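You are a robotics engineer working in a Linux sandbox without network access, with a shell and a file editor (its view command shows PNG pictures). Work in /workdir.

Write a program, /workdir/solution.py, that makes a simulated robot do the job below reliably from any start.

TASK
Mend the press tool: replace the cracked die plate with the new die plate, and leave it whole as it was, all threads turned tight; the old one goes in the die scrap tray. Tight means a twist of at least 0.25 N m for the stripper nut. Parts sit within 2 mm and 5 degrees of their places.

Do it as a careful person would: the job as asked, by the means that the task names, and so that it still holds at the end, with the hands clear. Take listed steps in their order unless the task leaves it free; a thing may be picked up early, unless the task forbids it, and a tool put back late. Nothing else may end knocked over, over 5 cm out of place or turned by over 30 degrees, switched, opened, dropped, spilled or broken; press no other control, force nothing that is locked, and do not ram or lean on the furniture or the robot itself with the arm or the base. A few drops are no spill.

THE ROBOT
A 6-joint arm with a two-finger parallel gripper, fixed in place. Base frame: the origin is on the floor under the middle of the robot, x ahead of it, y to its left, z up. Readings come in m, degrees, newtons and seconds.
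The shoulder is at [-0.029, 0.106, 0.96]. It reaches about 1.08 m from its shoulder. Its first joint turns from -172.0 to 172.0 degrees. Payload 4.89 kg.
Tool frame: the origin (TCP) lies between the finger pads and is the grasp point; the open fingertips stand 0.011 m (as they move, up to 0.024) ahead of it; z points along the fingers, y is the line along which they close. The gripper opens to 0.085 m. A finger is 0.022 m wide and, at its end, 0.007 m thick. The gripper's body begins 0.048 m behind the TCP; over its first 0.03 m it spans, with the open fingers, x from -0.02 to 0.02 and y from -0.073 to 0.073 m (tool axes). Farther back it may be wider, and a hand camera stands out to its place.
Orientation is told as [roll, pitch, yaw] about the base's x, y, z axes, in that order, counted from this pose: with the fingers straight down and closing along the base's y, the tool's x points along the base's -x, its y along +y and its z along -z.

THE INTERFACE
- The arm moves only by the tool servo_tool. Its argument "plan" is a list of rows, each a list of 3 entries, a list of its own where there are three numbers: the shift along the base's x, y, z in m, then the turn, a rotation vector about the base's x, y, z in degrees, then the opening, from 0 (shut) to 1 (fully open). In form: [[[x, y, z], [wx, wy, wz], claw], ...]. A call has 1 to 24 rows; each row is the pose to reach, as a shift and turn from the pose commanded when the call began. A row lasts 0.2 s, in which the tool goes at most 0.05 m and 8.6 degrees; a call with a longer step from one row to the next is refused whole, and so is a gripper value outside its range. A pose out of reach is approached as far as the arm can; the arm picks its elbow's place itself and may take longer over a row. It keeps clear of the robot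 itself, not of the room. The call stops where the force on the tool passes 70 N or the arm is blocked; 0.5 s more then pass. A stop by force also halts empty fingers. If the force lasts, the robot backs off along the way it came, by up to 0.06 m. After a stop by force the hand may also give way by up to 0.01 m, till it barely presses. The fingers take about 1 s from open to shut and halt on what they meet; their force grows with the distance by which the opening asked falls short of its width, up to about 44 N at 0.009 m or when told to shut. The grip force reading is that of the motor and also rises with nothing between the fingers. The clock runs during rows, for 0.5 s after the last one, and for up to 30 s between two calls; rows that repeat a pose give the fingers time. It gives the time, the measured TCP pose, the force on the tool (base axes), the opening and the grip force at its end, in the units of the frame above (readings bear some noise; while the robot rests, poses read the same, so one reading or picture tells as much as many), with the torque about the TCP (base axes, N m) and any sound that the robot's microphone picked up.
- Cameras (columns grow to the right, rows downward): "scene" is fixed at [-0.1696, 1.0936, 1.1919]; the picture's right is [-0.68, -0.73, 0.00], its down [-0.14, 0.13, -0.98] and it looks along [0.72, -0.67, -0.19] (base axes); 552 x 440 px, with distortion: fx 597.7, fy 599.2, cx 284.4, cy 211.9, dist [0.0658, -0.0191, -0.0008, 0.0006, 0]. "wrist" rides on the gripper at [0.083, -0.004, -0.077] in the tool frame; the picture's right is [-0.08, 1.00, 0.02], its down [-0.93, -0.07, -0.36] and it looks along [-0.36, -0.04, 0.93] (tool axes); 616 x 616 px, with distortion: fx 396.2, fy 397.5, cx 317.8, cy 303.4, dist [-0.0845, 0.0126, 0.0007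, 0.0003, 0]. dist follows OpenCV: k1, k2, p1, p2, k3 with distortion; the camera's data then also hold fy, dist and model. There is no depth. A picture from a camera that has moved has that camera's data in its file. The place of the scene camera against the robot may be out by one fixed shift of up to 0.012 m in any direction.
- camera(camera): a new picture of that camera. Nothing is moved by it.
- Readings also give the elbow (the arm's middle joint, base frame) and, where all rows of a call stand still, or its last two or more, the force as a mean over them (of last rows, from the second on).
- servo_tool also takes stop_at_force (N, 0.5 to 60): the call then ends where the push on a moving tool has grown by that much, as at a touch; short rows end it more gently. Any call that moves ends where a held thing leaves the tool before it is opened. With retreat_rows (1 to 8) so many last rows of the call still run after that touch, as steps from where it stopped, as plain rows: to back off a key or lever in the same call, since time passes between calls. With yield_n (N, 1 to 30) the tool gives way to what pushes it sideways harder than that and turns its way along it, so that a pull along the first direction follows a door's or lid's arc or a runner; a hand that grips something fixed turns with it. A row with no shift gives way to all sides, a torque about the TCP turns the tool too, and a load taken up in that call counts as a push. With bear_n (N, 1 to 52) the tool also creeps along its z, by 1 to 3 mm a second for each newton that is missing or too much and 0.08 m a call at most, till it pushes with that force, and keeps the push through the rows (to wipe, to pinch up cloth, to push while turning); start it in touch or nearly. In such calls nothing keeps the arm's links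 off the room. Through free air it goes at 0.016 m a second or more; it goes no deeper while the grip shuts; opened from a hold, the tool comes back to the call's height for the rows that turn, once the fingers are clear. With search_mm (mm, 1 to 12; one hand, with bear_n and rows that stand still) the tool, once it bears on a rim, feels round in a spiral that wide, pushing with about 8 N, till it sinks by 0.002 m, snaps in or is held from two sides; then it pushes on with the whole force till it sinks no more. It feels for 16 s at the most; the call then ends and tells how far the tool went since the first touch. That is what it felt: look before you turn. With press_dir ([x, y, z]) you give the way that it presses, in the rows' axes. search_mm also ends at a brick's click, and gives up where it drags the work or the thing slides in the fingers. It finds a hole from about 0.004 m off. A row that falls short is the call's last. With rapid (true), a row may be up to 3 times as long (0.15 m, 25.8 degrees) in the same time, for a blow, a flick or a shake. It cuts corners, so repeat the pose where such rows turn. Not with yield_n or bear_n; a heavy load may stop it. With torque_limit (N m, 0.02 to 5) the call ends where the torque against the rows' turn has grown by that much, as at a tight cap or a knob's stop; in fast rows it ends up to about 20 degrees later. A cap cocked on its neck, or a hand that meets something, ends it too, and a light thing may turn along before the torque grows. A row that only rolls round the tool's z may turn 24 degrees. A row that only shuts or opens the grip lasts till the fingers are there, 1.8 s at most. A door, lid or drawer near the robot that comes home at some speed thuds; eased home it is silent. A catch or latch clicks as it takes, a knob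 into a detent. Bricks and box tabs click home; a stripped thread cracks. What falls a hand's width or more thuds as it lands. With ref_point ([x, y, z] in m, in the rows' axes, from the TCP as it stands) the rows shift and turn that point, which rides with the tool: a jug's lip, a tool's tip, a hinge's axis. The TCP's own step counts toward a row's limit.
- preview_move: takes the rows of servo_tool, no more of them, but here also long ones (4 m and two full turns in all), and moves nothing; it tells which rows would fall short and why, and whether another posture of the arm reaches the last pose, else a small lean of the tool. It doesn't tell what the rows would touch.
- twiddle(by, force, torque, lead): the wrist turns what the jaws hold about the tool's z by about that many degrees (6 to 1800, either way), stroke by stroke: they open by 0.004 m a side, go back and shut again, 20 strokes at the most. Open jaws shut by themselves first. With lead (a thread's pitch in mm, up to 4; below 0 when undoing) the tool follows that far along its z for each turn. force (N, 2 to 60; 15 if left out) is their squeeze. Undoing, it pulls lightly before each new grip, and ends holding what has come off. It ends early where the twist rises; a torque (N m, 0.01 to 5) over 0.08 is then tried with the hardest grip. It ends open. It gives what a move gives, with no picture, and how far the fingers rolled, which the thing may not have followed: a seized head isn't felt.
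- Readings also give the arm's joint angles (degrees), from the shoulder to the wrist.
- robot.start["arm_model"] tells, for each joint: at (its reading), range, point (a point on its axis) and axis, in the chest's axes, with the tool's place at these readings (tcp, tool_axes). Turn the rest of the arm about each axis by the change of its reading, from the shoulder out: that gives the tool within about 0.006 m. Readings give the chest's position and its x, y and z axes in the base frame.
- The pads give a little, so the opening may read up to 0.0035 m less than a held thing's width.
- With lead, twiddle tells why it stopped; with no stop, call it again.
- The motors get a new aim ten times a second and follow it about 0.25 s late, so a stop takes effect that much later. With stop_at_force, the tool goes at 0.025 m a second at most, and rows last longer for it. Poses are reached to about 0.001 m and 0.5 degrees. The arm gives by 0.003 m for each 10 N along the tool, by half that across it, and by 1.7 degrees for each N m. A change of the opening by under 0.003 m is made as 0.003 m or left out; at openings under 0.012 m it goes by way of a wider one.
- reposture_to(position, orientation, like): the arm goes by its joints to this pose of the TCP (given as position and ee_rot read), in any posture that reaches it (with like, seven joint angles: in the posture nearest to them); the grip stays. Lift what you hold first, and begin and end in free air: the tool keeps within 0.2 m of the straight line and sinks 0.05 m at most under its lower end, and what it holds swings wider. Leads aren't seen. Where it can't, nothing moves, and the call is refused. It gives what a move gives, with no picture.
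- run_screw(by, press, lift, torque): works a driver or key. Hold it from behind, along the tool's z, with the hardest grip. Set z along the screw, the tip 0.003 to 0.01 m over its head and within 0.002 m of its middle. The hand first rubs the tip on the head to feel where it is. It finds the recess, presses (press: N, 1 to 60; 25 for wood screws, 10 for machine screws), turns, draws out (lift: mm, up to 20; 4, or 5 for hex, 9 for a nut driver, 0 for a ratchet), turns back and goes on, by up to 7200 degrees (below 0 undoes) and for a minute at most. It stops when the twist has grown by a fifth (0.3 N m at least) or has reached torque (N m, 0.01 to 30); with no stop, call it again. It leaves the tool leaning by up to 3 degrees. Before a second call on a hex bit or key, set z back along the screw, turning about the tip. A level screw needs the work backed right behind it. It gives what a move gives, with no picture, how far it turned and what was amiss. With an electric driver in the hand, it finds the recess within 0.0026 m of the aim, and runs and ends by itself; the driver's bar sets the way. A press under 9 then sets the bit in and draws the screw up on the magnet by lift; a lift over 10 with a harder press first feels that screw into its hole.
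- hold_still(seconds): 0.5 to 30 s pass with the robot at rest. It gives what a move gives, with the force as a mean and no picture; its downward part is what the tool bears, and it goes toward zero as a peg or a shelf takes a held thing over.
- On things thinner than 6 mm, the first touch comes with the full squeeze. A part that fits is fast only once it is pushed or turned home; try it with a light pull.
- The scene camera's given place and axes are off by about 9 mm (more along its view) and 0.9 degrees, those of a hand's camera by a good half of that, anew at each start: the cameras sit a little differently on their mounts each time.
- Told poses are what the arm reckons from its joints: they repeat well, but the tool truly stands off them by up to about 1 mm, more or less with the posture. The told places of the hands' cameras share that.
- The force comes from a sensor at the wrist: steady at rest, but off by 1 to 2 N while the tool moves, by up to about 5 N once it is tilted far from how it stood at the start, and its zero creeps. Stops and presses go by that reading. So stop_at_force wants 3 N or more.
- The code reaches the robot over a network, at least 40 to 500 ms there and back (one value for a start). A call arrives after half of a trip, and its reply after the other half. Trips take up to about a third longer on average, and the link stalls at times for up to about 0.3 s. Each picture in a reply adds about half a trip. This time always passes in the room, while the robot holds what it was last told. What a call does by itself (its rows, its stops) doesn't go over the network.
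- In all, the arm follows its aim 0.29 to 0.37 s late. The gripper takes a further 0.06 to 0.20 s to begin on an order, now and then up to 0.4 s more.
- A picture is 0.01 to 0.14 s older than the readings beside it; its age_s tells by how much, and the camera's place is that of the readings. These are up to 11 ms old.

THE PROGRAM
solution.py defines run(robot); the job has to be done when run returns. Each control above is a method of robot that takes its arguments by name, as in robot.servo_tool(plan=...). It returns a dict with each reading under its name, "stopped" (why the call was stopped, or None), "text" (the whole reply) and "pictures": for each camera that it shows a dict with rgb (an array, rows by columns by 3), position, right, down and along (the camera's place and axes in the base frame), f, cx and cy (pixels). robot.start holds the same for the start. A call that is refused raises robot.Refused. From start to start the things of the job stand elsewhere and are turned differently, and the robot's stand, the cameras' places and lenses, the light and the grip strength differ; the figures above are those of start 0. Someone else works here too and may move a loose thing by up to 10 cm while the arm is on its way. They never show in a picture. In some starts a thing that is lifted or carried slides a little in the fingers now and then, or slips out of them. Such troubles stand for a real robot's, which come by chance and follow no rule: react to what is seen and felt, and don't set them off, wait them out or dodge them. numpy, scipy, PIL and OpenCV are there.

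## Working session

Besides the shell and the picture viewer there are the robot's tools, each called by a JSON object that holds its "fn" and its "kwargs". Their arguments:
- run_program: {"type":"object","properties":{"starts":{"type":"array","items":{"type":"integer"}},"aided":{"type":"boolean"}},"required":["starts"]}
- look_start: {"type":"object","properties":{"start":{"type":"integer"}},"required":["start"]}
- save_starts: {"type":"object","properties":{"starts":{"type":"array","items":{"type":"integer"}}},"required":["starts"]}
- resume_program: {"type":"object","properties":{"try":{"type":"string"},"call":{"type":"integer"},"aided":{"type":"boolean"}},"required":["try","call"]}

Start 0 reads:
time: 0.0
position: [0.3436, 0.4131, 1.1373]
ee_rot: [0.0, 0.0, 0.0]
contact_force: [0.1, -0.1, 0.0]
moment: [0.03, 0.02, 0.0]
opening: 0.0853
grip_force: 0.1
joint angles: [40.0, -1.3, 0.0, 92.1, 90.8, 90.0, 40.0]
elbow: [0.0481, -0.0012, 1.3853]
chest position: [0.0, 0.0001, 0.96]
chest axes: [[1.0, -0.0002, 0.0], [0.0002, 1.0, 0.0], [0.0, 0.0, 1.0]]
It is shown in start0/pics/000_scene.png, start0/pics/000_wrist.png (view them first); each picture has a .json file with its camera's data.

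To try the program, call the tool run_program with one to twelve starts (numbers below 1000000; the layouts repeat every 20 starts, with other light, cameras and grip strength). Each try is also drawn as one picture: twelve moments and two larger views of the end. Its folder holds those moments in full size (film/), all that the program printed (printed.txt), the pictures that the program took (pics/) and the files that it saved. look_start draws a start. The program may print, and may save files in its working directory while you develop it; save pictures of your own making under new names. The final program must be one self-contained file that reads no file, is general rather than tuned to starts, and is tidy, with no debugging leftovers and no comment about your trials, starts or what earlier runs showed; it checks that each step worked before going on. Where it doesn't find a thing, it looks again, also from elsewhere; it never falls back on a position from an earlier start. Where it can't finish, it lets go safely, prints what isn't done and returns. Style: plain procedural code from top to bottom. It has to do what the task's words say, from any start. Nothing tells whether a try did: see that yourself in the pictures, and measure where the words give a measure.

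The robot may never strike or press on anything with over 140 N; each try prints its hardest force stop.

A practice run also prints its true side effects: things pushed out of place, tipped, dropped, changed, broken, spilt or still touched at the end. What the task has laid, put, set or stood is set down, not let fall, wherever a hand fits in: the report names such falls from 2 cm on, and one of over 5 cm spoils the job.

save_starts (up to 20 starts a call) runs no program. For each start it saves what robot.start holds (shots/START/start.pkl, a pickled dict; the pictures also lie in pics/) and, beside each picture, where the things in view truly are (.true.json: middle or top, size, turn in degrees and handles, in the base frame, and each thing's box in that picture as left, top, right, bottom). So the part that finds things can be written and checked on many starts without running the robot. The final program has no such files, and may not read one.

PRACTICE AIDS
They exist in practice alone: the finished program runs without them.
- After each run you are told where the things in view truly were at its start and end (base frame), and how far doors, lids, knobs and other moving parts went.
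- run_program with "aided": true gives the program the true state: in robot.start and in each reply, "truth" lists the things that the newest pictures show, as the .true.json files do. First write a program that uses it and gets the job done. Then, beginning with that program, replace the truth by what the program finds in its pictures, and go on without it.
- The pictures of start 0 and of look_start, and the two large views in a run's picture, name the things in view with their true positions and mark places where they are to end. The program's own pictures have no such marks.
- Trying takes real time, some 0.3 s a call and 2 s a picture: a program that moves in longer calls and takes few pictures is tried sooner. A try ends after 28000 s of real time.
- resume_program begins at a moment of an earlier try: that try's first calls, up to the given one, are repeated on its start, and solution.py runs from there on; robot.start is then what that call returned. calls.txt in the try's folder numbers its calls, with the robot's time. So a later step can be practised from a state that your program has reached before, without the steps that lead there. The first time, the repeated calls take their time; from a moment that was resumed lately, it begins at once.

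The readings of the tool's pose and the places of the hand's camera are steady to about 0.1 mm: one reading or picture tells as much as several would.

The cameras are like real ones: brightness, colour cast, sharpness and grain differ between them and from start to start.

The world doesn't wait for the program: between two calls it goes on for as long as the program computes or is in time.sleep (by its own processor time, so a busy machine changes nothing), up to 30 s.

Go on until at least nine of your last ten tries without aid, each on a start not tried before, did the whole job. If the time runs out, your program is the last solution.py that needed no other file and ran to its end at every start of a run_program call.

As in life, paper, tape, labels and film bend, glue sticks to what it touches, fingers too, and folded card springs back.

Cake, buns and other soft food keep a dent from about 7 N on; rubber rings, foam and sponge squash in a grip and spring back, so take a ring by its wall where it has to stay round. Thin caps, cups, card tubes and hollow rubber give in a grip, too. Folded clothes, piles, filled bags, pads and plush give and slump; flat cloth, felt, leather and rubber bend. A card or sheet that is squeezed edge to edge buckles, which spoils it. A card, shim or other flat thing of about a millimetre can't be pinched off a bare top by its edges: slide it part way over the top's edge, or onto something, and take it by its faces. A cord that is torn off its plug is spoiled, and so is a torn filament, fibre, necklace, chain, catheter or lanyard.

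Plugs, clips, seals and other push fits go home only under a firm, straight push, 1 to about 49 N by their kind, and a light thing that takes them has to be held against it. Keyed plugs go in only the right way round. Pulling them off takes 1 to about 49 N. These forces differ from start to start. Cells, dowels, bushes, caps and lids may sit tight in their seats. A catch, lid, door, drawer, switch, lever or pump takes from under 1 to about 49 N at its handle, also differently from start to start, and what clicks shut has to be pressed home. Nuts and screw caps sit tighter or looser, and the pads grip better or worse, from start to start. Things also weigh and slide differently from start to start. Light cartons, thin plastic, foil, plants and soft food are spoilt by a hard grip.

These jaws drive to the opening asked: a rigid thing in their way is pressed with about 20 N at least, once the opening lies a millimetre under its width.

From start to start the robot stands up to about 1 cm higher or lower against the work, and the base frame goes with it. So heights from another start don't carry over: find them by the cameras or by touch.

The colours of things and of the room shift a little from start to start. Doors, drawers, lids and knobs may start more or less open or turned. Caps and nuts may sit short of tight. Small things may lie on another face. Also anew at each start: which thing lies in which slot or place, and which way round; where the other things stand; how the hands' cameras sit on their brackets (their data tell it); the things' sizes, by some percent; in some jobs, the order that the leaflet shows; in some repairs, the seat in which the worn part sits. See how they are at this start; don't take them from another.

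```bash
cd /workdir; ls -laR . | head -50; cat start0/pics/*.json; nproc; python3 -c "import cv2, scipy, numpy; print(cv2.__version__, scipy.__version__, numpy.__version__)"
```

```text
.:
total 16
drwxr-xr-x  4 agent agent 4096 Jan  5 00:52 .
drwxr-xr-x 22 root  root  4096 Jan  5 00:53 ..
drwxr-xr-x  2 agent agent 4096 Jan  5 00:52 pics
drwxr-xr-x  3 agent agent 4096 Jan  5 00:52 start0

./pics:
total 8
drwxr-xr-x 2 agent agent 4096 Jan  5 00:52 .
drwxr-xr-x 4 agent agent 4096 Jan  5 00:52 ..

./start0:
total 12
drwxr-xr-x 3 agent agent 4096 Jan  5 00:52 .
drwxr-xr-x 4 agent agent 4096 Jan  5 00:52 ..
drwxr-xr-x 2 agent agent 4096 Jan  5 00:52 pics

./start0/pics:
total 760
drwxr-xr-x 2 agent agent   4096 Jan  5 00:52 .
drwxr-xr-x 3 agent agent   4096 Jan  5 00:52 ..
-rw-r--r-- 1 agent agent    278 Jan  1  1970 000_scene.json
-rw-r--r-- 1 agent agent 355940 Jan  1  1970 000_scene.png
-rw-r--r-- 1 agent agent    278 Jan  1  1970 000_wrist.json
-rw-r--r-- 1 agent agent 402693 Jan  1  1970 000_wrist.png
{"position": [-0.1696, 1.0936, 1.1919], "right": [-0.6781, -0.7349, 0.0], "down": [-0.1427, 0.1317, -0.981], "along": [0.7209, -0.6652, -0.1942], "f": 597.7, "cx": 284.4, "cy": 211.9, "fy": 599.2, "dist": [0.0658, -0.0191, -0.0008, 0.0006, 0], "model": "radial", "age_s": 0.104}{"position": [0.2605, 0.4094, 1.2138], "right": [0.0768, 0.9968, -0.0186], "down": [0.9317, -0.0651, 0.3572], "along": [0.3548, -0.0448, -0.9339], "f": 396.2, "cx": 317.8, "cy": 303.4, "fy": 397.5, "dist": [-0.0845, 0.0126, 0.0007, 0.0003, 0], "model": "radial", "age_s": 0.051}2
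4.12.0 1.16.1 2.3.5
```

View /workdir/start0/pics/000_scene.png

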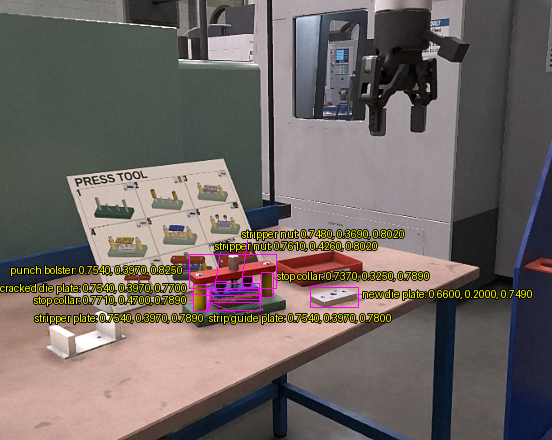

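View /workdir/start0/pics/000_wrist.png

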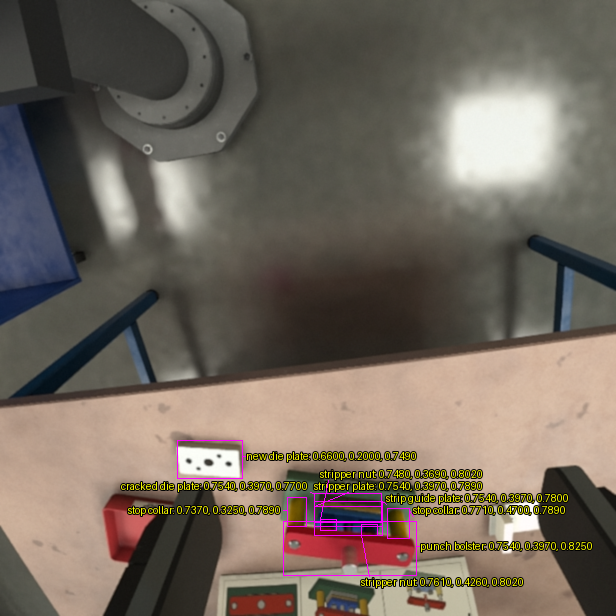

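{"fn": "save_starts", "kwargs": {"starts": [0,1,2,3,4,5,6,7,8,9,10,11,12,13,14,15,16,17,18,19]}}

```text
shots/0: start.pkl, pics/000_scene.true.json, pics/000_wrist.true.json
shots/1: start.pkl, pics/000_scene.true.json, pics/000_wrist.true.json
shots/2: start.pkl, pics/000_scene.true.json, pics/000_wrist.true.json
shots/3: start.pkl, pics/000_scene.true.json, pics/000_wrist.true.json
shots/4: start.pkl, pics/000_scene.true.json, pics/000_wrist.true.json
shots/5: start.pkl, pics/000_scene.true.json, pics/000_wrist.true.json
shots/6: start.pkl, pics/000_scene.true.json, pics/000_wrist.true.json
shots/7: start.pkl, pics/000_scene.true.json, pics/000_wrist.true.json
shots/8: start.pkl, pics/000_scene.true.json, pics/000_wrist.true.json
shots/9: start.pkl, pics/000_scene.true.json, pics/000_wrist.true.json
shots/10: start.pkl, pics/000_scene.true.json, pics/000_wrist.true.json
shots/11: start.pkl, pics/000_scene.true.json, pics/000_wrist.true.json
shots/12: start.pkl, pics/000_scene.true.json, pics/000_wrist.true.json
shots/13: start.pkl, pics/000_scene.true.json, pics/000_wrist.true.json
shots/14: start.pkl, pics/000_scene.true.json, pics/000_wrist.true.json
shots/15: start.pkl, pics/000_scene.true.json, pics/000_wrist.true.json
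shots/16: start.pkl, pics/000_scene.true.json, pics/000_wrist.true.json
shots/17: start.pkl, pics/000_scene.true.json, pics/000_wrist.true.json
shots/18: start.pkl, pics/000_scene.true.json, pics/000_wrist.true.json
shots/19: start.pkl, pics/000_scene.true.json, pics/000_wrist.true.json
```

```bash
cd /workdir; ls shots/0 shots/0/pics; cat shots/0/pics/000_scene.true.json; echo; cat shots/0/pics/000_wrist.true.json; echo; python3 -c "
import pickle
d=pickle.load(open('shots/0/start.pkl','rb'))
for k,v in d.items():
    if k!='pictures': print(k,v)
for k,v in d['pictures'].items():
    print(k,{a:(b if a!='rgb' else b.shape) for a,b in v.items()})
"
```

```text
shots/0:
pics
start.pkl

shots/0/pics:
000_scene.json
000_scene.png
000_scene.true.json
000_wrist.json
000_wrist.png
000_wrist.true.json
{"time_s": 0.0, "things": [{"name": "new die plate", "centre": [0.66, 0.2, 0.749], "size": [0.092, 0.052, 0.013], "yaw": -97.0, "tilt": 0, "foot_top_z": [0.742, 0.756], "box": [310, 287, 358, 307]}, {"name": "strip guide plate", "centre": [0.754, 0.397, 0.78], "size": [0.092, 0.048, 0.008], "yaw": -103.0, "tilt": 0, "foot_top_z": [0.777, 0.784], "box": [209, 291, 259, 302]}, {"name": "stripper plate", "centre": [0.754, 0.397, 0.789], "size": [0.092, 0.044, 0.01], "yaw": -103.0, "tilt": 0, "foot_top_z": [0.784, 0.794], "box": [210, 283, 259, 299]}, {"name": "stop collar", "centre": [0.771, 0.47, 0.789], "size": [0.025, 0.025, 0.052], "yaw": -103.0, "tilt": 0, "foot_top_z": [0.763, 0.815], "box": [193, 284, 206, 311]}, {"name": "stop collar", "centre": [0.737, 0.325, 0.789], "size": [0.025, 0.025, 0.052], "yaw": -103.0, "tilt": 0, "foot_top_z": [0.763, 0.815], "box": [261, 272, 273, 297]}, {"name": "punch bolster", "centre": [0.754, 0.397, 0.825], "size": [0.178, 0.044, 0.073], "yaw":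 -103.0, "tilt": 0, "foot_top_z": [0.789, 0.862], "box": [189, 254, 276, 288]}, {"name": "stripper nut", "centre": [0.761, 0.426, 0.802], "size": [0.023, 0.023, 0.017], "yaw": -103.0, "tilt": 0, "foot_top_z": [0.794, 0.811], "box": [215, 281, 226, 291]}, {"name": "stripper nut", "centre": [0.748, 0.369, 0.802], "size": [0.023, 0.023, 0.017], "yaw": -103.0, "tilt": 0, "foot_top_z": [0.794, 0.811], "box": [242, 276, 252, 287]}, {"name": "cracked die plate", "centre": [0.754, 0.397, 0.77], "size": [0.092, 0.052, 0.013], "yaw": -103.0, "tilt": 0, "foot_top_z": [0.763, 0.777], "box": [209, 295, 260, 310]}]}
{"time_s": 0.0, "things": [{"name": "new die plate", "centre": [0.66, 0.2, 0.749], "size": [0.092, 0.052, 0.013], "yaw": -97.0, "tilt": 0, "foot_top_z": [0.742, 0.756], "box": [177, 440, 242, 478]}, {"name": "strip guide plate", "centre": [0.754, 0.397, 0.78], "size": [0.092, 0.048, 0.008], "yaw": -103.0, "tilt": 0, "foot_top_z": [0.777, 0.784], "box": [314, 501, 382, 526]}, {"name": "stripper plate", "centre": [0.754, 0.397, 0.789], "size": [0.092, 0.044, 0.01], "yaw": -103.0, "tilt": 0, "foot_top_z": [0.784, 0.794], "box": [314, 506, 382, 535]}, {"name": "stop collar", "centre": [0.771, 0.47, 0.789], "size": [0.025, 0.025, 0.052], "yaw": -103.0, "tilt": 0, "foot_top_z": [0.763, 0.815], "box": [387, 508, 409, 538]}, {"name": "stop collar", "centre": [0.737, 0.325, 0.789], "size": [0.025, 0.025, 0.052], "yaw": -103.0, "tilt": 0, "foot_top_z": [0.763, 0.815], "box": [287, 497, 306, 526]}, {"name": "punch bolster", "centre": [0.754, 0.397, 0.825], "size": [0.178, 0.044, 0.073], "yaw": -103.0, "tilt": 0, "foot_top_z": [0.789, 0.862], "box": [283, 521, 416, 575]}, {"name": "stripper nut", "centre": [0.761, 0.426, 0.802], "size": [0.023, 0.023, 0.017], "yaw": -103.0, "tilt": 0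, "foot_top_z": [0.794, 0.811], "box": [361, 524, 377, 535]}, {"name": "stripper nut", "centre": [0.748, 0.369, 0.802], "size": [0.023, 0.023, 0.017], "yaw": -103.0, "tilt": 0, "foot_top_z": [0.794, 0.811], "box": [320, 519, 336, 530]}, {"name": "cracked die plate", "centre": [0.754, 0.397, 0.77], "size": [0.092, 0.052, 0.013], "yaw": -103.0, "tilt": 0, "foot_top_z": [0.763, 0.777], "box": [314, 493, 381, 522]}]}
stopped None
text time: 0.0
position: [0.3436, 0.4131, 1.1373]
ee_rot: [0.0, 0.0, 0.0]
contact_force: [0.1, -0.1, 0.0]
moment: [0.03, 0.02, 0.0]
opening: 0.0853
grip_force: 0.1
joint angles: [40.0, -1.3, 0.0, 92.1, 90.8, 90.0, 40.0]
elbow: [0.0481, -0.0012, 1.3853]
chest position: [0.0, 0.0001, 0.96]
chest axes: [[1.0, -0.0002, 0.0], [0.0002, 1.0, 0.0], [0.0, 0.0, 1.0]]
time 0.0
position [0.3436, 0.4131, 1.1373]
ee_rot [0.0, 0.0, 0.0]
contact_force [0.1, -0.1, 0.0]
moment [0.03, 0.02, 0.0]
opening 0.0853
grip_force 0.1
joint angles [40.0, -1.3, 0.0, 92.1, 90.8, 90.0, 40.0]
elbow [0.0481, -0.0012, 1.3853]
chest position [0.0, 0.0001, 0.96]
chest axes [[1.0, -0.0002, 0.0], [0.0002, 1.0, 0.0], [0.0, 0.0, 1.0]]
arm_model {'at': [40.04, -1.27, 0.0, 92.08, 90.85, 90.0, 40.03], 'range': [[-170.0, 170.0], [-95.0, 112.0], [0.0, 0.0], [2.0, 164.0], [-66.0, 273.0], [-170.0, 170.0], [-175.0, 175.0]], 'point': [[0.06, 0.0, 0.0], [-0.0288, 0.1056, 0.0], [-0.0288, 0.1056, 0.0], [0.0483, -0.0007, 0.4249], [0.3483, 0.2515, 0.4194], [0.2666, 0.3487, 0.4194], [0.3432, 0.4131, 0.3195]], 'axis': [[0.0, 0.0, 1.0], [-0.6434, 0.7655, 0.0], [0.0, 0.0, 0.0], [-0.6434, 0.7655, 0.0], [0.6434, -0.7655, 0.0], [-0.7655, -0.6434, -0.0008], [0.0006, 0.0005, -1.0]], 'slides': [False, False, False, False, False, False, False], 'tcp': [0.3433, 0.4132, 0.1774], 'tool_axes': [[-1.0, -0.0003, -0.0006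], [-0.0003, 1.0, 0.0005], [0.0006, 0.0005, -1.0]]}
scene {'position': array([-0.1696,  1.0936,  1.1919]), 'right': array([-0.6781, -0.7349,  0.    ]), 'down': array([-0.1427,  0.1317, -0.981 ]), 'along': array([ 0.7209, -0.6652, -0.1942]), 'f': 597.7, 'cx': 284.4, 'cy': 211.9, 'fy': 599.2, 'dist': array([ 0.0658, -0.0191, -0.0008,  0.0006,  0.    ]), 'model': 'radial', 'age_s': 0.104, 'rgb': (440, 552, 3)}
wrist {'position': array([0.2605, 0.4094, 1.2138]), 'right': array([ 0.0768,  0.9968, -0.0186]), 'down': array([ 0.9317, -0.0651,  0.3572]), 'along': array([ 0.3548, -0.0448, -0.9339]), 'f': 396.2, 'cx': 317.8, 'cy': 303.4, 'fy': 397.5, 'dist': array([-0.0845,  0.0126,  0.0007,  0.0003,  0.    ]), 'model': 'radial', 'age_s': 0.051, 'rgb': (616, 616, 3)}
```

```bash
cd /workdir; python3 -c "
import pickle,json
import numpy as np
from PIL import Image
S=[];W=[]
for i in range(20):
    d=pickle.load(open(f'shots/{i}/start.pkl','rb'))
    t=json.load(open(f'shots/{i}/pics/000_scene.true.json'))['things']
    t2=json.load(open(f'shots/{i}/pics/000_wrist.true.json'))['things']
    print(i,d['position'],d['ee_rot'],d['joint angles'],d['pictures']['scene']['position'], d['chest position'])
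    seen=set()
    for x in sorted(t+t2,key=lambda x:x['name']):
        k=(x['name'],tuple(x['centre']))
        if k in seen: continue
        seen.add(k)
        print('    ',x['name'],x['centre'],x['size'],x['yaw'],x['tilt'],x['foot_top_z'])
    S.append(d['pictures']['scene']['rgb']);W.append(d['pictures']['wrist']['rgb'])
    print(S[-1].shape,W[-1].shape)
"
```

```text
0 [0.3436, 0.4131, 1.1373] [0.0, 0.0, 0.0] [40.0, -1.3, 0.0, 92.1, 90.8, 90.0, 40.0] [-0.1696  1.0936  1.1919] [0.0, 0.0001, 0.96]
     cracked die plate [0.754, 0.397, 0.77] [0.092, 0.052, 0.013] -103.0 0 [0.763, 0.777]
     new die plate [0.66, 0.2, 0.749] [0.092, 0.052, 0.013] -97.0 0 [0.742, 0.756]
     punch bolster [0.754, 0.397, 0.825] [0.178, 0.044, 0.073] -103.0 0 [0.789, 0.862]
     stop collar [0.771, 0.47, 0.789] [0.025, 0.025, 0.052] -103.0 0 [0.763, 0.815]
     stop collar [0.737, 0.325, 0.789] [0.025, 0.025, 0.052] -103.0 0 [0.763, 0.815]
     strip guide plate [0.754, 0.397, 0.78] [0.092, 0.048, 0.008] -103.0 0 [0.777, 0.784]
     stripper nut [0.761, 0.426, 0.802] [0.023, 0.023, 0.017] -103.0 0 [0.794, 0.811]
     stripper nut [0.748, 0.369, 0.802] [0.023, 0.023, 0.017] -103.0 0 [0.794, 0.811]
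     stripper plate [0.754, 0.397, 0.789] [0.092, 0.044, 0.01] -103.0 0 [0.784, 0.794]
(440, 552, 3) (616, 616, 3)
1 [0.4802, 0.3925, 1.0861] [0.0, 0.0, 0.0] [29.6, 9.5, 0.0, 87.9, 97.4, 90.0, 29.6] [ 0.0018 -0.2538  1.1728] [-0.0003, -0.0002, 0.9601]
     cracked die plate [0.694, 0.372, 0.768] [0.095, 0.053, 0.014] -92.0 0 [0.761, 0.775]Traceback (most recent call last):
  File "<string>", line 13, in <module>
    k=(x['name'],tuple(x['centre']))
                       ~^^^^^^^^^^
KeyError: 'centre'
```

```bash
cd /workdir; python3 -c "
import pickle,json
import numpy as np
from PIL import Image
S=[];W=[]
for i in range(20):
    d=pickle.load(open(f'shots/{i}/start.pkl','rb'))
    t=json.load(open(f'shots/{i}/pics/000_scene.true.json'))['things']
    t2=json.load(open(f'shots/{i}/pics/000_wrist.true.json'))['things']
    print(i,d['position'],d['ee_rot'],d['joint angles'],d['pictures']['scene']['position'], d['chest position'][2])
    seen=set()
    for x in sorted(t+t2,key=lambda x:x['name']):
        x.pop('box',None)
        k=str(x)
        if k in seen: continue
        seen.add(k)
        print('    ',*x.values()) if 'centre' in x else print('    ',x)
    S.append(d['pictures']['scene']['rgb']);W.append(d['pictures']['wrist']['rgb'])
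import os
os.makedirs('dev',exist_ok=True)
for n,L in (('S',S),('W',W)):
  for h in range(2):
    im=np.vstack([np.hstack((L+L)[h*12+r*4:h*12+r*4+4]) for r in range(3 if h==0 else 2)])
    Image.fromarray(im).save(f'dev/all{n}{h}.png')
"
```

```text
0 [0.3436, 0.4131, 1.1373] [0.0, 0.0, 0.0] [40.0, -1.3, 0.0, 92.1, 90.8, 90.0, 40.0] [-0.1696  1.0936  1.1919] 0.96
     cracked die plate [0.754, 0.397, 0.77] [0.092, 0.052, 0.013] -103.0 0 [0.763, 0.777]
     new die plate [0.66, 0.2, 0.749] [0.092, 0.052, 0.013] -97.0 0 [0.742, 0.756]
     punch bolster [0.754, 0.397, 0.825] [0.178, 0.044, 0.073] -103.0 0 [0.789, 0.862]
     stop collar [0.771, 0.47, 0.789] [0.025, 0.025, 0.052] -103.0 0 [0.763, 0.815]
     stop collar [0.737, 0.325, 0.789] [0.025, 0.025, 0.052] -103.0 0 [0.763, 0.815]
     strip guide plate [0.754, 0.397, 0.78] [0.092, 0.048, 0.008] -103.0 0 [0.777, 0.784]
     stripper nut [0.761, 0.426, 0.802] [0.023, 0.023, 0.017] -103.0 0 [0.794, 0.811]
     stripper nut [0.748, 0.369, 0.802] [0.023, 0.023, 0.017] -103.0 0 [0.794, 0.811]
     stripper plate [0.754, 0.397, 0.789] [0.092, 0.044, 0.01] -103.0 0 [0.784, 0.794]
1 [0.4802, 0.3925, 1.0861] [0.0, 0.0, 0.0] [29.6, 9.5, 0.0, 87.9, 97.4, 90.0, 29.6] [ 0.0018 -0.2538  1.1728] 0.9601
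     cracked die plate [0.694, 0.372, 0.768] [0.095, 0.053, 0.014] -92.0 0 [0.761, 0.775]
     {'name': 'die scrap tray', 'top': [0.807, 0.07, 0.744], 'size': [0.172, 0.121], 'yaw': -80.0}
     die shoe [0.694, 0.372, 0.788] [0.201, 0.091, 0.097] -92.0 0 [0.739, 0.836]
     new die plate [0.584, 0.145, 0.746] [0.095, 0.053, 0.014] -143.0 0 [0.739, 0.753]
     punch bolster [0.694, 0.372, 0.825] [0.183, 0.045, 0.075] -92.0 0 [0.788, 0.862]
     stop collar [0.697, 0.449, 0.788] [0.026, 0.026, 0.053] -92.0 0 [0.761, 0.814]
     stop collar [0.692, 0.295, 0.788] [0.026, 0.026, 0.053] -92.0 0 [0.761, 0.814]
     strip guide plate [0.694, 0.372, 0.779] [0.095, 0.049, 0.008] -92.0 0 [0.775, 0.783]
     stripper nut [0.695, 0.403, 0.801] [0.024, 0.024, 0.018] -92.0 0 [0.792, 0.81]
     stripper nut [0.693, 0.342, 0.801] [0.024, 0.024, 0.018] -92.0 0 [0.792, 0.81]
     stripper plate [0.694, 0.372, 0.787] [0.095, 0.045, 0.01] -92.0 0 [0.783, 0.792]
2 [0.5328, -0.0791, 1.144] [0.0, -0.1, 0.0] [-25.8, -4.3, 0.0, 94.0, 89.7, 90.0, -25.8] [-0.2322 -0.3952  1.4465] 0.96
     cracked die plate [0.802, 0.381, 0.769] [0.103, 0.058, 0.015] -97.0 0 [0.762, 0.777]
     {'name': 'die scrap tray', 'top': [0.88, 0.107, 0.742], 'size': [0.184, 0.128], 'yaw': -59.0}
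     new die plate [0.67, 0.284, 0.746] [0.103, 0.058, 0.015] 89.0 0 [0.738, 0.753]
     punch bolster [0.802, 0.381, 0.832] [0.2, 0.049, 0.082] -97.0 0 [0.791, 0.872]
     stop collar [0.812, 0.465, 0.791] [0.028, 0.028, 0.058] -97.0 0 [0.762, 0.82]
     stop collar [0.792, 0.298, 0.791] [0.028, 0.028, 0.058] -97.0 0 [0.762, 0.82]
     strip guide plate [0.802, 0.381, 0.781] [0.103, 0.054, 0.009] -97.0 0 [0.777, 0.785]
     stripper nut [0.806, 0.414, 0.806] [0.026, 0.026, 0.019] -97.0 0 [0.796, 0.815]
     stripper nut [0.798, 0.348, 0.806] [0.026, 0.026, 0.019] -97.0 0 [0.796, 0.815]
     stripper plate [0.802, 0.381, 0.791] [0.103, 0.049, 0.011] -97.0 0 [0.785, 0.796]
3 [0.5528, 0.0237, 1.0759] [0.0, 0.0, 0.0] [-13.0, -1.6, 0.0, 101.4, 99.9, 90.0, -13.0] [-0.2837 -0.5915  1.2678] 0.9599
     cracked die plate [0.879, 0.129, 0.779] [0.102, 0.057, 0.015] -93.0 0 [0.772, 0.787]
     {'name': 'die scrap tray', 'top': [0.696, -0.18, 0.752], 'size': [0.175, 0.13], 'yaw': -174.0}
     die scrap tray [0.696, -0.18, 0.765] [0.181, 0.137, 0.034] -174.0 0 [0.749, 0.782]
     new die plate [0.677, -0.014, 0.756] [0.102, 0.057, 0.015] 81.0 0 [0.749, 0.763]
     punch bolster [0.879, 0.129, 0.841] [0.197, 0.049, 0.08] -93.0 0 [0.8, 0.881]
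     stop collar [0.882, 0.211, 0.8] [0.028, 0.028, 0.057] -93.0 0 [0.772, 0.829]
     stop collar [0.875, 0.046, 0.8] [0.028, 0.028, 0.057] -93.0 0 [0.772, 0.829]
     strip guide plate [0.879, 0.129, 0.791] [0.102, 0.053, 0.008] -93.0 0 [0.787, 0.795]
     stripper nut [0.88, 0.161, 0.815] [0.025, 0.025, 0.019] -93.0 0 [0.806, 0.825]
     stripper nut [0.877, 0.096, 0.815] [0.025, 0.025, 0.019] -93.0 0 [0.806, 0.825]
     stripper plate [0.879, 0.129, 0.8] [0.102, 0.049, 0.011] -93.0 0 [0.795, 0.806]
4 [0.385, 0.2858, 1.0527] [-0.1, 0.1, 0.0] [23.3, -9.6, 0.0, 112.0, 102.3, 90.0, 23.3] [ 0.0335 -0.9744  1.3588] 0.9599
     cracked die plate [0.77, 0.1, 0.764] [0.09, 0.051, 0.013] -85.0 0 [0.758, 0.771]
     {'name': 'die scrap tray', 'top': [0.723, -0.149, 0.741], 'size': [0.178, 0.116], 'yaw': -83.0}
     new die plate [0.584, -0.229, 0.744] [0.09, 0.051, 0.013] 62.0 0 [0.737, 0.75]
     punch bolster [0.77, 0.1, 0.819] [0.175, 0.043, 0.071] -85.0 0 [0.783, 0.854]
     stop collar [0.763, 0.173, 0.783] [0.024, 0.024, 0.051] -85.0 0 [0.758, 0.809]
     stop collar [0.777, 0.027, 0.783] [0.024, 0.024, 0.051] -85.0 0 [0.758, 0.809]
     strip guide plate [0.77, 0.1, 0.775] [0.09, 0.047, 0.008] -85.0 0 [0.771, 0.778]
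     stripper nut [0.767, 0.129, 0.796] [0.023, 0.023, 0.017] -85.0 0 [0.788, 0.805]
     stripper nut [0.773, 0.071, 0.796] [0.023, 0.023, 0.017] -85.0 0 [0.788, 0.805]
     stripper plate [0.77, 0.1, 0.783] [0.09, 0.043, 0.009] -85.0 0 [0.778, 0.788]
5 [0.3854, -0.3099, 1.0842] [-0.1, 0.0, 0.1] [-61.0, -8.1, 0.0, 106.1, 98.1, 90.0, -61.0] [0.9329 0.5068 1.2509] 0.96
     cracked die plate [0.718, -0.315, 0.766] [0.089, 0.05, 0.013] -164.0 0 [0.759, 0.772]
     {'name': 'die scrap tray', 'top': [0.515, -0.482, 0.743], 'size': [0.166, 0.118], 'yaw': -37.0}
     die scrap tray [0.515, -0.482, 0.755] [0.171, 0.124, 0.033] -37.0 0 [0.739, 0.772]
     new die plate [0.626, -0.204, 0.745] [0.089, 0.05, 0.013] -142.0 0 [0.739, 0.752]
     punch bolster [0.718, -0.315, 0.82] [0.172, 0.043, 0.07] -164.0 0 [0.784, 0.855]
     stop collar [0.788, -0.296, 0.784] [0.024, 0.024, 0.05] -164.0 0 [0.759, 0.809]
     stop collar [0.649, -0.335, 0.784] [0.024, 0.024, 0.05] -164.0 0 [0.759, 0.809]
     strip guide plate [0.718, -0.315, 0.776] [0.089, 0.046, 0.007] -164.0 0 [0.772, 0.78]
     stripper nut [0.746, -0.307, 0.797] [0.022, 0.022, 0.017] -164.0 0 [0.789, 0.806]
     stripper nut [0.691, -0.323, 0.797] [0.022, 0.022, 0.017] -164.0 0 [0.789, 0.806]
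     stripper plate [0.718, -0.315, 0.784] [0.089, 0.043, 0.009] -164.0 0 [0.78, 0.789]
6 [0.17, 0.5718, 1.0961] [0.0, 0.0, 0.1] [65.8, 10.4, 0.0, 85.4, 95.8, 90.0, 65.8] [-0.1391 -0.5733  1.4672] 0.96
     cracked die plate [0.646, 0.43, 0.776] [0.102, 0.058, 0.015] -75.0 0 [0.769, 0.784]
     {'name': 'die scrap tray', 'top': [0.677, 0.137, 0.749], 'size': [0.171, 0.127], 'yaw': 108.0}
     new die plate [0.545, 0.368, 0.753] [0.102, 0.058, 0.015] 98.0 0 [0.745, 0.76]
     punch bolster [0.646, 0.43, 0.838] [0.199, 0.049, 0.081] -75.0 0 [0.797, 0.879]
     stop collar [0.625, 0.511, 0.797] [0.028, 0.028, 0.058] -75.0 0 [0.769, 0.826]
     stop collar [0.667, 0.35, 0.797] [0.028, 0.028, 0.058] -75.0 0 [0.769, 0.826]
     strip guide plate [0.646, 0.43, 0.788] [0.102, 0.053, 0.009] -75.0 0 [0.784, 0.792]
     stripper nut [0.638, 0.462, 0.812] [0.026, 0.026, 0.019] -75.0 0 [0.803, 0.822]
     stripper nut [0.655, 0.398, 0.812] [0.026, 0.026, 0.019] -75.0 0 [0.803, 0.822]
     stripper plate [0.646, 0.43, 0.797] [0.102, 0.049, 0.011] -75.0 0 [0.792, 0.803]
7 [0.451, 0.3092, 1.1114] [0.0, 0.0, 0.0] [22.8, -1.4, 0.0, 96.0, 94.6, 90.0, 22.7] [0.2991 0.7632 1.1353] 0.96
     cracked die plate [0.787, 0.109, 0.764] [0.1, 0.056, 0.015] -102.0 0 [0.757, 0.771]
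     {'name': 'die scrap tray', 'top': [0.835, -0.193, 0.738], 'size': [0.186, 0.125], 'yaw': -65.0}
     new die plate [0.608, -0.255, 0.741] [0.1, 0.056, 0.015] -78.0 0 [0.734, 0.749]
     punch bolster [0.787, 0.109, 0.825] [0.194, 0.048, 0.079] -102.0 0 [0.785, 0.864]
     stop collar [0.804, 0.189, 0.785] [0.027, 0.027, 0.056] -102.0 0 [0.757, 0.813]
     stop collar [0.77, 0.03, 0.785] [0.027, 0.027, 0.056] -102.0 0 [0.757, 0.813]
     strip guide plate [0.787, 0.109, 0.776] [0.1, 0.052, 0.008] -102.0 0 [0.771, 0.78]
     stripper nut [0.794, 0.141, 0.799] [0.025, 0.025, 0.019] -102.0 0 [0.79, 0.809]
     stripper nut [0.78, 0.078, 0.799] [0.025, 0.025, 0.019] -102.0 0 [0.79, 0.809]
     stripper plate [0.787, 0.109, 0.785] [0.1, 0.048, 0.01] -102.0 0 [0.78, 0.79]
8 [0.5601, -0.0172, 1.0358] [0.0, 0.0, 0.0] [-17.5, 0.7, 0.0, 105.2, 105.8, 90.0, -17.5] [0.0223 0.9401 1.0792] 0.96
     cracked die plate [0.67, 0.455, 0.766] [0.091, 0.051, 0.013] -103.0 0 [0.759, 0.773]
     {'name': 'die scrap tray', 'top': [0.603, 0.053, 0.743], 'size': [0.178, 0.117], 'yaw': 74.0}
     die scrap tray [0.603, 0.053, 0.757] [0.184, 0.122, 0.036] 74.0 0 [0.738, 0.775]
     new die plate [0.574, 0.295, 0.745] [0.091, 0.051, 0.013] -92.0 0 [0.738, 0.752]
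     punch bolster [0.67, 0.455, 0.821] [0.177, 0.044, 0.072] -103.0 0 [0.785, 0.857]
     stop collar [0.687, 0.527, 0.785] [0.025, 0.025, 0.051] -103.0 0 [0.759, 0.811]
     stop collar [0.654, 0.382, 0.785] [0.025, 0.025, 0.051] -103.0 0 [0.759, 0.811]
     strip guide plate [0.67, 0.455, 0.776] [0.091, 0.048, 0.008] -103.0 0 [0.773, 0.78]
     stripper nut [0.677, 0.483, 0.798] [0.023, 0.023, 0.017] -103.0 0 [0.79, 0.807]
     stripper nut [0.664, 0.426, 0.798] [0.023, 0.023, 0.017] -103.0 0 [0.79, 0.807]
     stripper plate [0.67, 0.455, 0.785] [0.091, 0.044, 0.01] -103.0 0 [0.78, 0.79]
9 [0.2832, 0.3989, 1.1363] [0.0, 0.0, 0.0] [43.7, -7.4, 0.0, 97.9, 90.5, 90.0, 43.7] [-0.0921 -0.5474  1.3072] 0.96
     cracked die plate [0.54, 0.57, 0.763] [0.098, 0.055, 0.014] -70.0 0 [0.756, 0.77]
     {'name': 'die scrap tray', 'top': [0.637, 0.317, 0.737], 'size': [0.163, 0.122], 'yaw': -62.0}
     new die plate [0.448, 0.388, 0.741] [0.098, 0.055, 0.014] 137.0 0 [0.733, 0.748]
     punch bolster [0.54, 0.57, 0.823] [0.191, 0.047, 0.078] -70.0 0 [0.784, 0.862]
     stop collar [0.513, 0.645, 0.784] [0.027, 0.027, 0.055] -70.0 0 [0.756, 0.811]
     stop collar [0.567, 0.495, 0.784] [0.027, 0.027, 0.055] -70.0 0 [0.756, 0.811]
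     strip guide plate [0.54, 0.57, 0.774] [0.098, 0.051, 0.008] -70.0 0 [0.77, 0.778]
     stripper nut [0.529, 0.6, 0.798] [0.025, 0.025, 0.018] -70.0 0 [0.789, 0.807]
     stripper nut [0.551, 0.54, 0.798] [0.025, 0.025, 0.018] -70.0 0 [0.789, 0.807]
     stripper plate [0.54, 0.57, 0.784] [0.098, 0.047, 0.01] -70.0 0 [0.778, 0.789]
10 [0.5125, 0.073, 1.0705] [0.0, 0.0, -0.1] [-7.8, -6.4, 0.0, 106.7, 100.3, 90.0, -7.8] [-0.4026  1.2476  1.3016] 0.96
     cracked die plate [0.792, 0.258, 0.776] [0.09, 0.05, 0.013] -112.0 0 [0.769, 0.782]
     {'name': 'die scrap tray', 'top': [0.841, -0.078, 0.752], 'size': [0.187, 0.122], 'yaw': -117.0}
     new die plate [0.677, 0.037, 0.755] [0.09, 0.05, 0.013] -65.0 0 [0.749, 0.762]
     punch bolster [0.792, 0.258, 0.83] [0.174, 0.043, 0.071] -112.0 0 [0.794, 0.865]
     stop collar [0.819, 0.326, 0.794] [0.024, 0.024, 0.05] -112.0 0 [0.769, 0.82]
     stop collar [0.766, 0.19, 0.794] [0.024, 0.024, 0.05] -112.0 0 [0.769, 0.82]
     strip guide plate [0.792, 0.258, 0.786] [0.09, 0.047, 0.007] -112.0 0 [0.782, 0.79]
     stripper nut [0.803, 0.285, 0.807] [0.022, 0.022, 0.017] -112.0 0 [0.799, 0.816]
     stripper nut [0.782, 0.231, 0.807] [0.022, 0.022, 0.017] -112.0 0 [0.799, 0.816]
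     stripper plate [0.792, 0.258, 0.794] [0.09, 0.043, 0.009] -112.0 0 [0.79, 0.799]
11 [0.4312, 0.3444, 1.1483] [0.0, -0.1, -0.1] [27.5, -0.5, 0.0, 89.7, 89.3, 90.1, 27.6] [-0.0585  0.9587  1.2122] 0.9599
     cracked die plate [0.576, 0.557, 0.768] [0.098, 0.055, 0.014] -82.0 0 [0.76, 0.775]
     {'name': 'die scrap tray', 'top': [0.699, 0.338, 0.742], 'size': [0.167, 0.119], 'yaw': -66.0}
     new die plate [0.523, 0.167, 0.745] [0.098, 0.055, 0.014] 155.0 0 [0.738, 0.752]
     punch bolster [0.576, 0.557, 0.826] [0.189, 0.047, 0.077] -82.0 0 [0.788, 0.865]
     stop collar [0.565, 0.636, 0.788] [0.026, 0.026, 0.055] -82.0 0 [0.76, 0.815]
     stop collar [0.587, 0.479, 0.788] [0.026, 0.026, 0.055] -82.0 0 [0.76, 0.815]
     strip guide plate [0.576, 0.557, 0.779] [0.098, 0.051, 0.008] -82.0 0 [0.775, 0.783]
     stripper nut [0.571, 0.588, 0.802] [0.024, 0.024, 0.018] -82.0 0 [0.793, 0.811]
     stripper nut [0.58, 0.526, 0.802] [0.024, 0.024, 0.018] -82.0 0 [0.793, 0.811]
     stripper plate [0.576, 0.557, 0.788] [0.098, 0.047, 0.01] -82.0 0 [0.783, 0.793]
12 [0.4769, -0.1484, 1.0533] [0.0, 0.0, -0.1] [-37.2, -8.2, 0.0, 110.8, 102.6, 90.0, -37.2] [-0.0805  1.1091  1.4336] 0.9599
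     cracked die plate [0.753, 0.285, 0.765] [0.094, 0.053, 0.014] -93.0 0 [0.758, 0.772]
     {'name': 'die scrap tray', 'top': [0.699, 0.044, 0.741], 'size': [0.183, 0.129], 'yaw': -115.0}
     die scrap tray [0.699, 0.044, 0.755] [0.19, 0.135, 0.038] -115.0 0 [0.737, 0.774]
     new die plate [0.569, 0.249, 0.743] [0.094, 0.053, 0.014] -147.0 0 [0.737, 0.75]
     punch bolster [0.753, 0.285, 0.821] [0.181, 0.045, 0.074] -93.0 0 [0.784, 0.858]
     stop collar [0.756, 0.361, 0.784] [0.025, 0.025, 0.053] -93.0 0 [0.758, 0.811]
     stop collar [0.75, 0.209, 0.784] [0.025, 0.025, 0.053] -93.0 0 [0.758, 0.811]
     strip guide plate [0.753, 0.285, 0.776] [0.094, 0.049, 0.008] -93.0 0 [0.772, 0.779]
     stripper nut [0.754, 0.315, 0.798] [0.023, 0.023, 0.018] -92.0 0 [0.789, 0.807]
     stripper nut [0.752, 0.255, 0.798] [0.023, 0.023, 0.018] -92.0 0 [0.789, 0.807]
     stripper plate [0.753, 0.285, 0.784] [0.094, 0.045, 0.01] -93.0 0 [0.779, 0.789]
13 [0.2677, 0.5461, 1.0768] [0.0, 0.0, 0.0] [55.9, 11.0, 0.0, 87.6, 98.6, 90.0, 56.0] [0.0884 0.9438 1.1645] 0.9601
     cracked die plate [0.746, 0.374, 0.775] [0.094, 0.053, 0.014] -104.0 0 [0.768, 0.782]
     {'name': 'die scrap tray', 'top': [0.778, 0.055, 0.75], 'size': [0.18, 0.124], 'yaw': -91.0}
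     new die plate [0.632, 0.087, 0.753] [0.094, 0.053, 0.014] 172.0 0 [0.746, 0.76]
     punch bolster [0.746, 0.374, 0.832] [0.182, 0.045, 0.075] -104.0 0 [0.794, 0.869]
     stop collar [0.764, 0.449, 0.794] [0.026, 0.026, 0.053] -104.0 0 [0.768, 0.821]
     stop collar [0.728, 0.3, 0.794] [0.026, 0.026, 0.053] -104.0 0 [0.768, 0.821]
     strip guide plate [0.746, 0.374, 0.785] [0.094, 0.049, 0.008] -104.0 0 [0.782, 0.789]
     stripper nut [0.753, 0.404, 0.808] [0.024, 0.024, 0.018] -104.0 0 [0.799, 0.817]
     stripper nut [0.739, 0.345, 0.808] [0.024, 0.024, 0.018] -104.0 0 [0.799, 0.817]
     stripper plate [0.746, 0.374, 0.794] [0.094, 0.045, 0.01] -104.0 0 [0.789, 0.799]
14 [0.5329, -0.2929, 1.0962] [0.0, 0.0, -0.1] [-45.7, 6.8, 0.0, 89.6, 96.4, 90.0, -45.6] [0.0193 1.0274 1.3971] 0.9599
     cracked die plate [0.767, 0.192, 0.774] [0.1, 0.056, 0.015] -108.0 0 [0.767, 0.782]
     {'name': 'die scrap tray', 'top': [0.716, -0.084, 0.748], 'size': [0.183, 0.127], 'yaw': -87.0}
     die scrap tray [0.716, -0.084, 0.761] [0.189, 0.133, 0.034] -87.0 0 [0.744, 0.778]
     new die plate [0.543, -0.02, 0.751] [0.1, 0.056, 0.015] -7.0 0 [0.744, 0.759]
     punch bolster [0.767, 0.192, 0.835] [0.193, 0.048, 0.079] -108.0 0 [0.795, 0.874]
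     stop collar [0.792, 0.269, 0.795] [0.027, 0.027, 0.056] -108.0 0 [0.767, 0.823]
     stop collar [0.741, 0.115, 0.795] [0.027, 0.027, 0.056] -108.0 0 [0.767, 0.823]
     strip guide plate [0.767, 0.192, 0.786] [0.1, 0.052, 0.008] -108.0 0 [0.782, 0.79]
     stripper nut [0.777, 0.222, 0.81] [0.025, 0.025, 0.019] -108.0 0 [0.8, 0.819]
     stripper nut [0.757, 0.161, 0.81] [0.025, 0.025, 0.019] -108.0 0 [0.8, 0.819]
     stripper plate [0.767, 0.192, 0.795] [0.1, 0.048, 0.01] -108.0 0 [0.79, 0.8]
15 [0.2928, 0.5325, 1.058] [0.0, 0.0, 0.0] [53.1, 11.0, 0.0, 90.3, 101.3, 90.0, 53.0] [ 0.1107 -0.3179  1.2673] 0.9599
     cracked die plate [0.804, 0.446, 0.761] [0.102, 0.057, 0.015] -78.0 0 [0.754, 0.769]
     {'name': 'die scrap tray', 'top': [0.845, 0.149, 0.734], 'size': [0.178, 0.128], 'yaw': -84.0}
     new die plate [0.683, 0.281, 0.738] [0.102, 0.057, 0.015] -40.0 0 [0.73, 0.745]
     punch bolster [0.804, 0.446, 0.823] [0.198, 0.049, 0.081] -78.0 0 [0.782, 0.863]
     stop collar [0.787, 0.527, 0.782] [0.028, 0.028, 0.057] -78.0 0 [0.754, 0.811]
     stop collar [0.821, 0.365, 0.782] [0.028, 0.028, 0.057] -78.0 0 [0.754, 0.811]
     strip guide plate [0.804, 0.446, 0.773] [0.102, 0.053, 0.008] -78.0 0 [0.768, 0.777]
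     stripper nut [0.797, 0.478, 0.797] [0.025, 0.025, 0.019] -78.0 0 [0.788, 0.807]
     stripper nut [0.811, 0.414, 0.797] [0.025, 0.025, 0.019] -78.0 0 [0.788, 0.807]
     stripper plate [0.804, 0.446, 0.782] [0.102, 0.049, 0.011] -78.0 0 [0.777, 0.788]
16 [0.5564, 0.1177, 1.1555] [0.2, 0.0, -0.1] [-1.9, 0.0, 0.0, 88.1, 88.2, 89.8, -1.8] [-0.2816 -0.5589  1.2345] 0.9601
     cracked die plate [0.772, 0.141, 0.774] [0.097, 0.054, 0.014] -102.0 0 [0.767, 0.781]
     {'name': 'die scrap tray', 'top': [0.824, -0.117, 0.749], 'size': [0.182, 0.116], 'yaw': -118.0}
     new die plate [0.624, -0.004, 0.752] [0.097, 0.054, 0.014] 121.0 0 [0.745, 0.759]
     punch bolster [0.772, 0.141, 0.833] [0.188, 0.046, 0.077] -102.0 0 [0.794, 0.871]
     stop collar [0.788, 0.218, 0.794] [0.026, 0.026, 0.054] -102.0 0 [0.767, 0.822]
     stop collar [0.756, 0.064, 0.794] [0.026, 0.026, 0.054] -102.0 0 [0.767, 0.822]
     strip guide plate [0.772, 0.141, 0.785] [0.097, 0.05, 0.008] -102.0 0 [0.781, 0.789]
     stripper nut [0.778, 0.172, 0.808] [0.024, 0.024, 0.018] -102.0 0 [0.799, 0.817]
     stripper nut [0.766, 0.111, 0.808] [0.024, 0.024, 0.018] -102.0 0 [0.799, 0.817]
     stripper plate [0.772, 0.141, 0.794] [0.097, 0.046, 0.01] -102.0 0 [0.789, 0.799]
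17 [0.5436, -0.0862, 1.1003] [0.0, -0.1, 0.0] [-26.0, -2.4, 0.0, 98.6, 96.3, 90.0, -26.0] [0.3916 0.9724 1.296 ] 0.9601
     cracked die plate [0.779, 0.444, 0.769] [0.089, 0.05, 0.013] -98.0 0 [0.762, 0.775]
     {'name': 'die scrap tray', 'top': [0.626, 0.357, 0.746], 'size': [0.187, 0.119], 'yaw': 90.0}
     new die plate [0.671, 0.046, 0.748] [0.089, 0.05, 0.013] 178.0 0 [0.742, 0.755]
     punch bolster [0.779, 0.444, 0.822] [0.172, 0.042, 0.07] -98.0 0 [0.787, 0.857]
     stop collar [0.79, 0.515, 0.787] [0.024, 0.024, 0.05] -98.0 0 [0.762, 0.812]
     stop collar [0.769, 0.373, 0.787] [0.024, 0.024, 0.05] -98.0 0 [0.762, 0.812]
     strip guide plate [0.779, 0.444, 0.779] [0.089, 0.046, 0.007] -98.0 0 [0.775, 0.782]
     stripper nut [0.784, 0.473, 0.8] [0.022, 0.022, 0.017] -98.0 0 [0.792, 0.808]
     stripper nut [0.775, 0.416, 0.8] [0.022, 0.022, 0.017] -98.0 0 [0.792, 0.808]
     stripper plate [0.779, 0.444, 0.787] [0.089, 0.042, 0.009] -98.0 0 [0.782, 0.792]
18 [0.559, -0.0363, 1.0597] [-0.2, 0.1, 0.2] [-19.6, -0.1, 0.0, 102.4, 102.2, 90.2, -19.8] [0.218  1.4589 1.139 ] 0.9599
     cracked die plate [0.792, 0.484, 0.769] [0.093, 0.052, 0.013] -77.0 0 [0.762, 0.775]
     new die plate [0.675, 0.35, 0.747] [0.093, 0.052, 0.013] -59.0 0 [0.741, 0.754]
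     punch bolster [0.792, 0.484, 0.825] [0.179, 0.044, 0.073] -77.0 0 [0.788, 0.861]
     stop collar [0.775, 0.557, 0.788] [0.025, 0.025, 0.052] -77.0 0 [0.762, 0.814]
     stop collar [0.808, 0.41, 0.788] [0.025, 0.025, 0.052] -77.0 0 [0.762, 0.814]
     strip guide plate [0.792, 0.484, 0.779] [0.093, 0.048, 0.008] -77.0 0 [0.775, 0.783]
     stripper nut [0.785, 0.513, 0.801] [0.023, 0.023, 0.017] -77.0 0 [0.793, 0.81]
     stripper nut [0.798, 0.454, 0.801] [0.023, 0.023, 0.017] -77.0 0 [0.793, 0.81]
     stripper plate [0.792, 0.484, 0.788] [0.093, 0.044, 0.01] -77.0 0 [0.783, 0.793]
19 [0.2448, 0.381, 1.0728] [-0.1, 0.1, 0.0] [45.7, -11.5, 0.0, 110.5, 98.9, 90.0, 45.7] [ 0.2657 -0.3817  1.3094] 0.9601
     cracked die plate [0.659, 0.523, 0.763] [0.091, 0.051, 0.013] -65.0 0 [0.756, 0.77]
     {'name': 'die scrap tray', 'top': [0.757, 0.213, 0.739], 'size': [0.17, 0.121], 'yaw': -101.0}
     new die plate [0.588, 0.349, 0.742] [0.091, 0.051, 0.013] -71.0 0 [0.735, 0.749]
     punch bolster [0.659, 0.523, 0.818] [0.177, 0.044, 0.072] -65.0 0 [0.782, 0.855]
     stop collar [0.628, 0.59, 0.782] [0.025, 0.025, 0.051] -65.0 0 [0.756, 0.808]
     stop collar [0.691, 0.456, 0.782] [0.025, 0.025, 0.051] -65.0 0 [0.756, 0.808]
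     strip guide plate [0.659, 0.523, 0.774] [0.091, 0.048, 0.008] -65.0 0 [0.77, 0.777]
     stripper nut [0.647, 0.55, 0.795] [0.023, 0.023, 0.017] -65.0 0 [0.787, 0.804]
     stripper nut [0.672, 0.496, 0.795] [0.023, 0.023, 0.017] -65.0 0 [0.787, 0.804]
     stripper plate [0.659, 0.523, 0.782] [0.091, 0.044, 0.01] -65.0 0 [0.777, 0.787]
```

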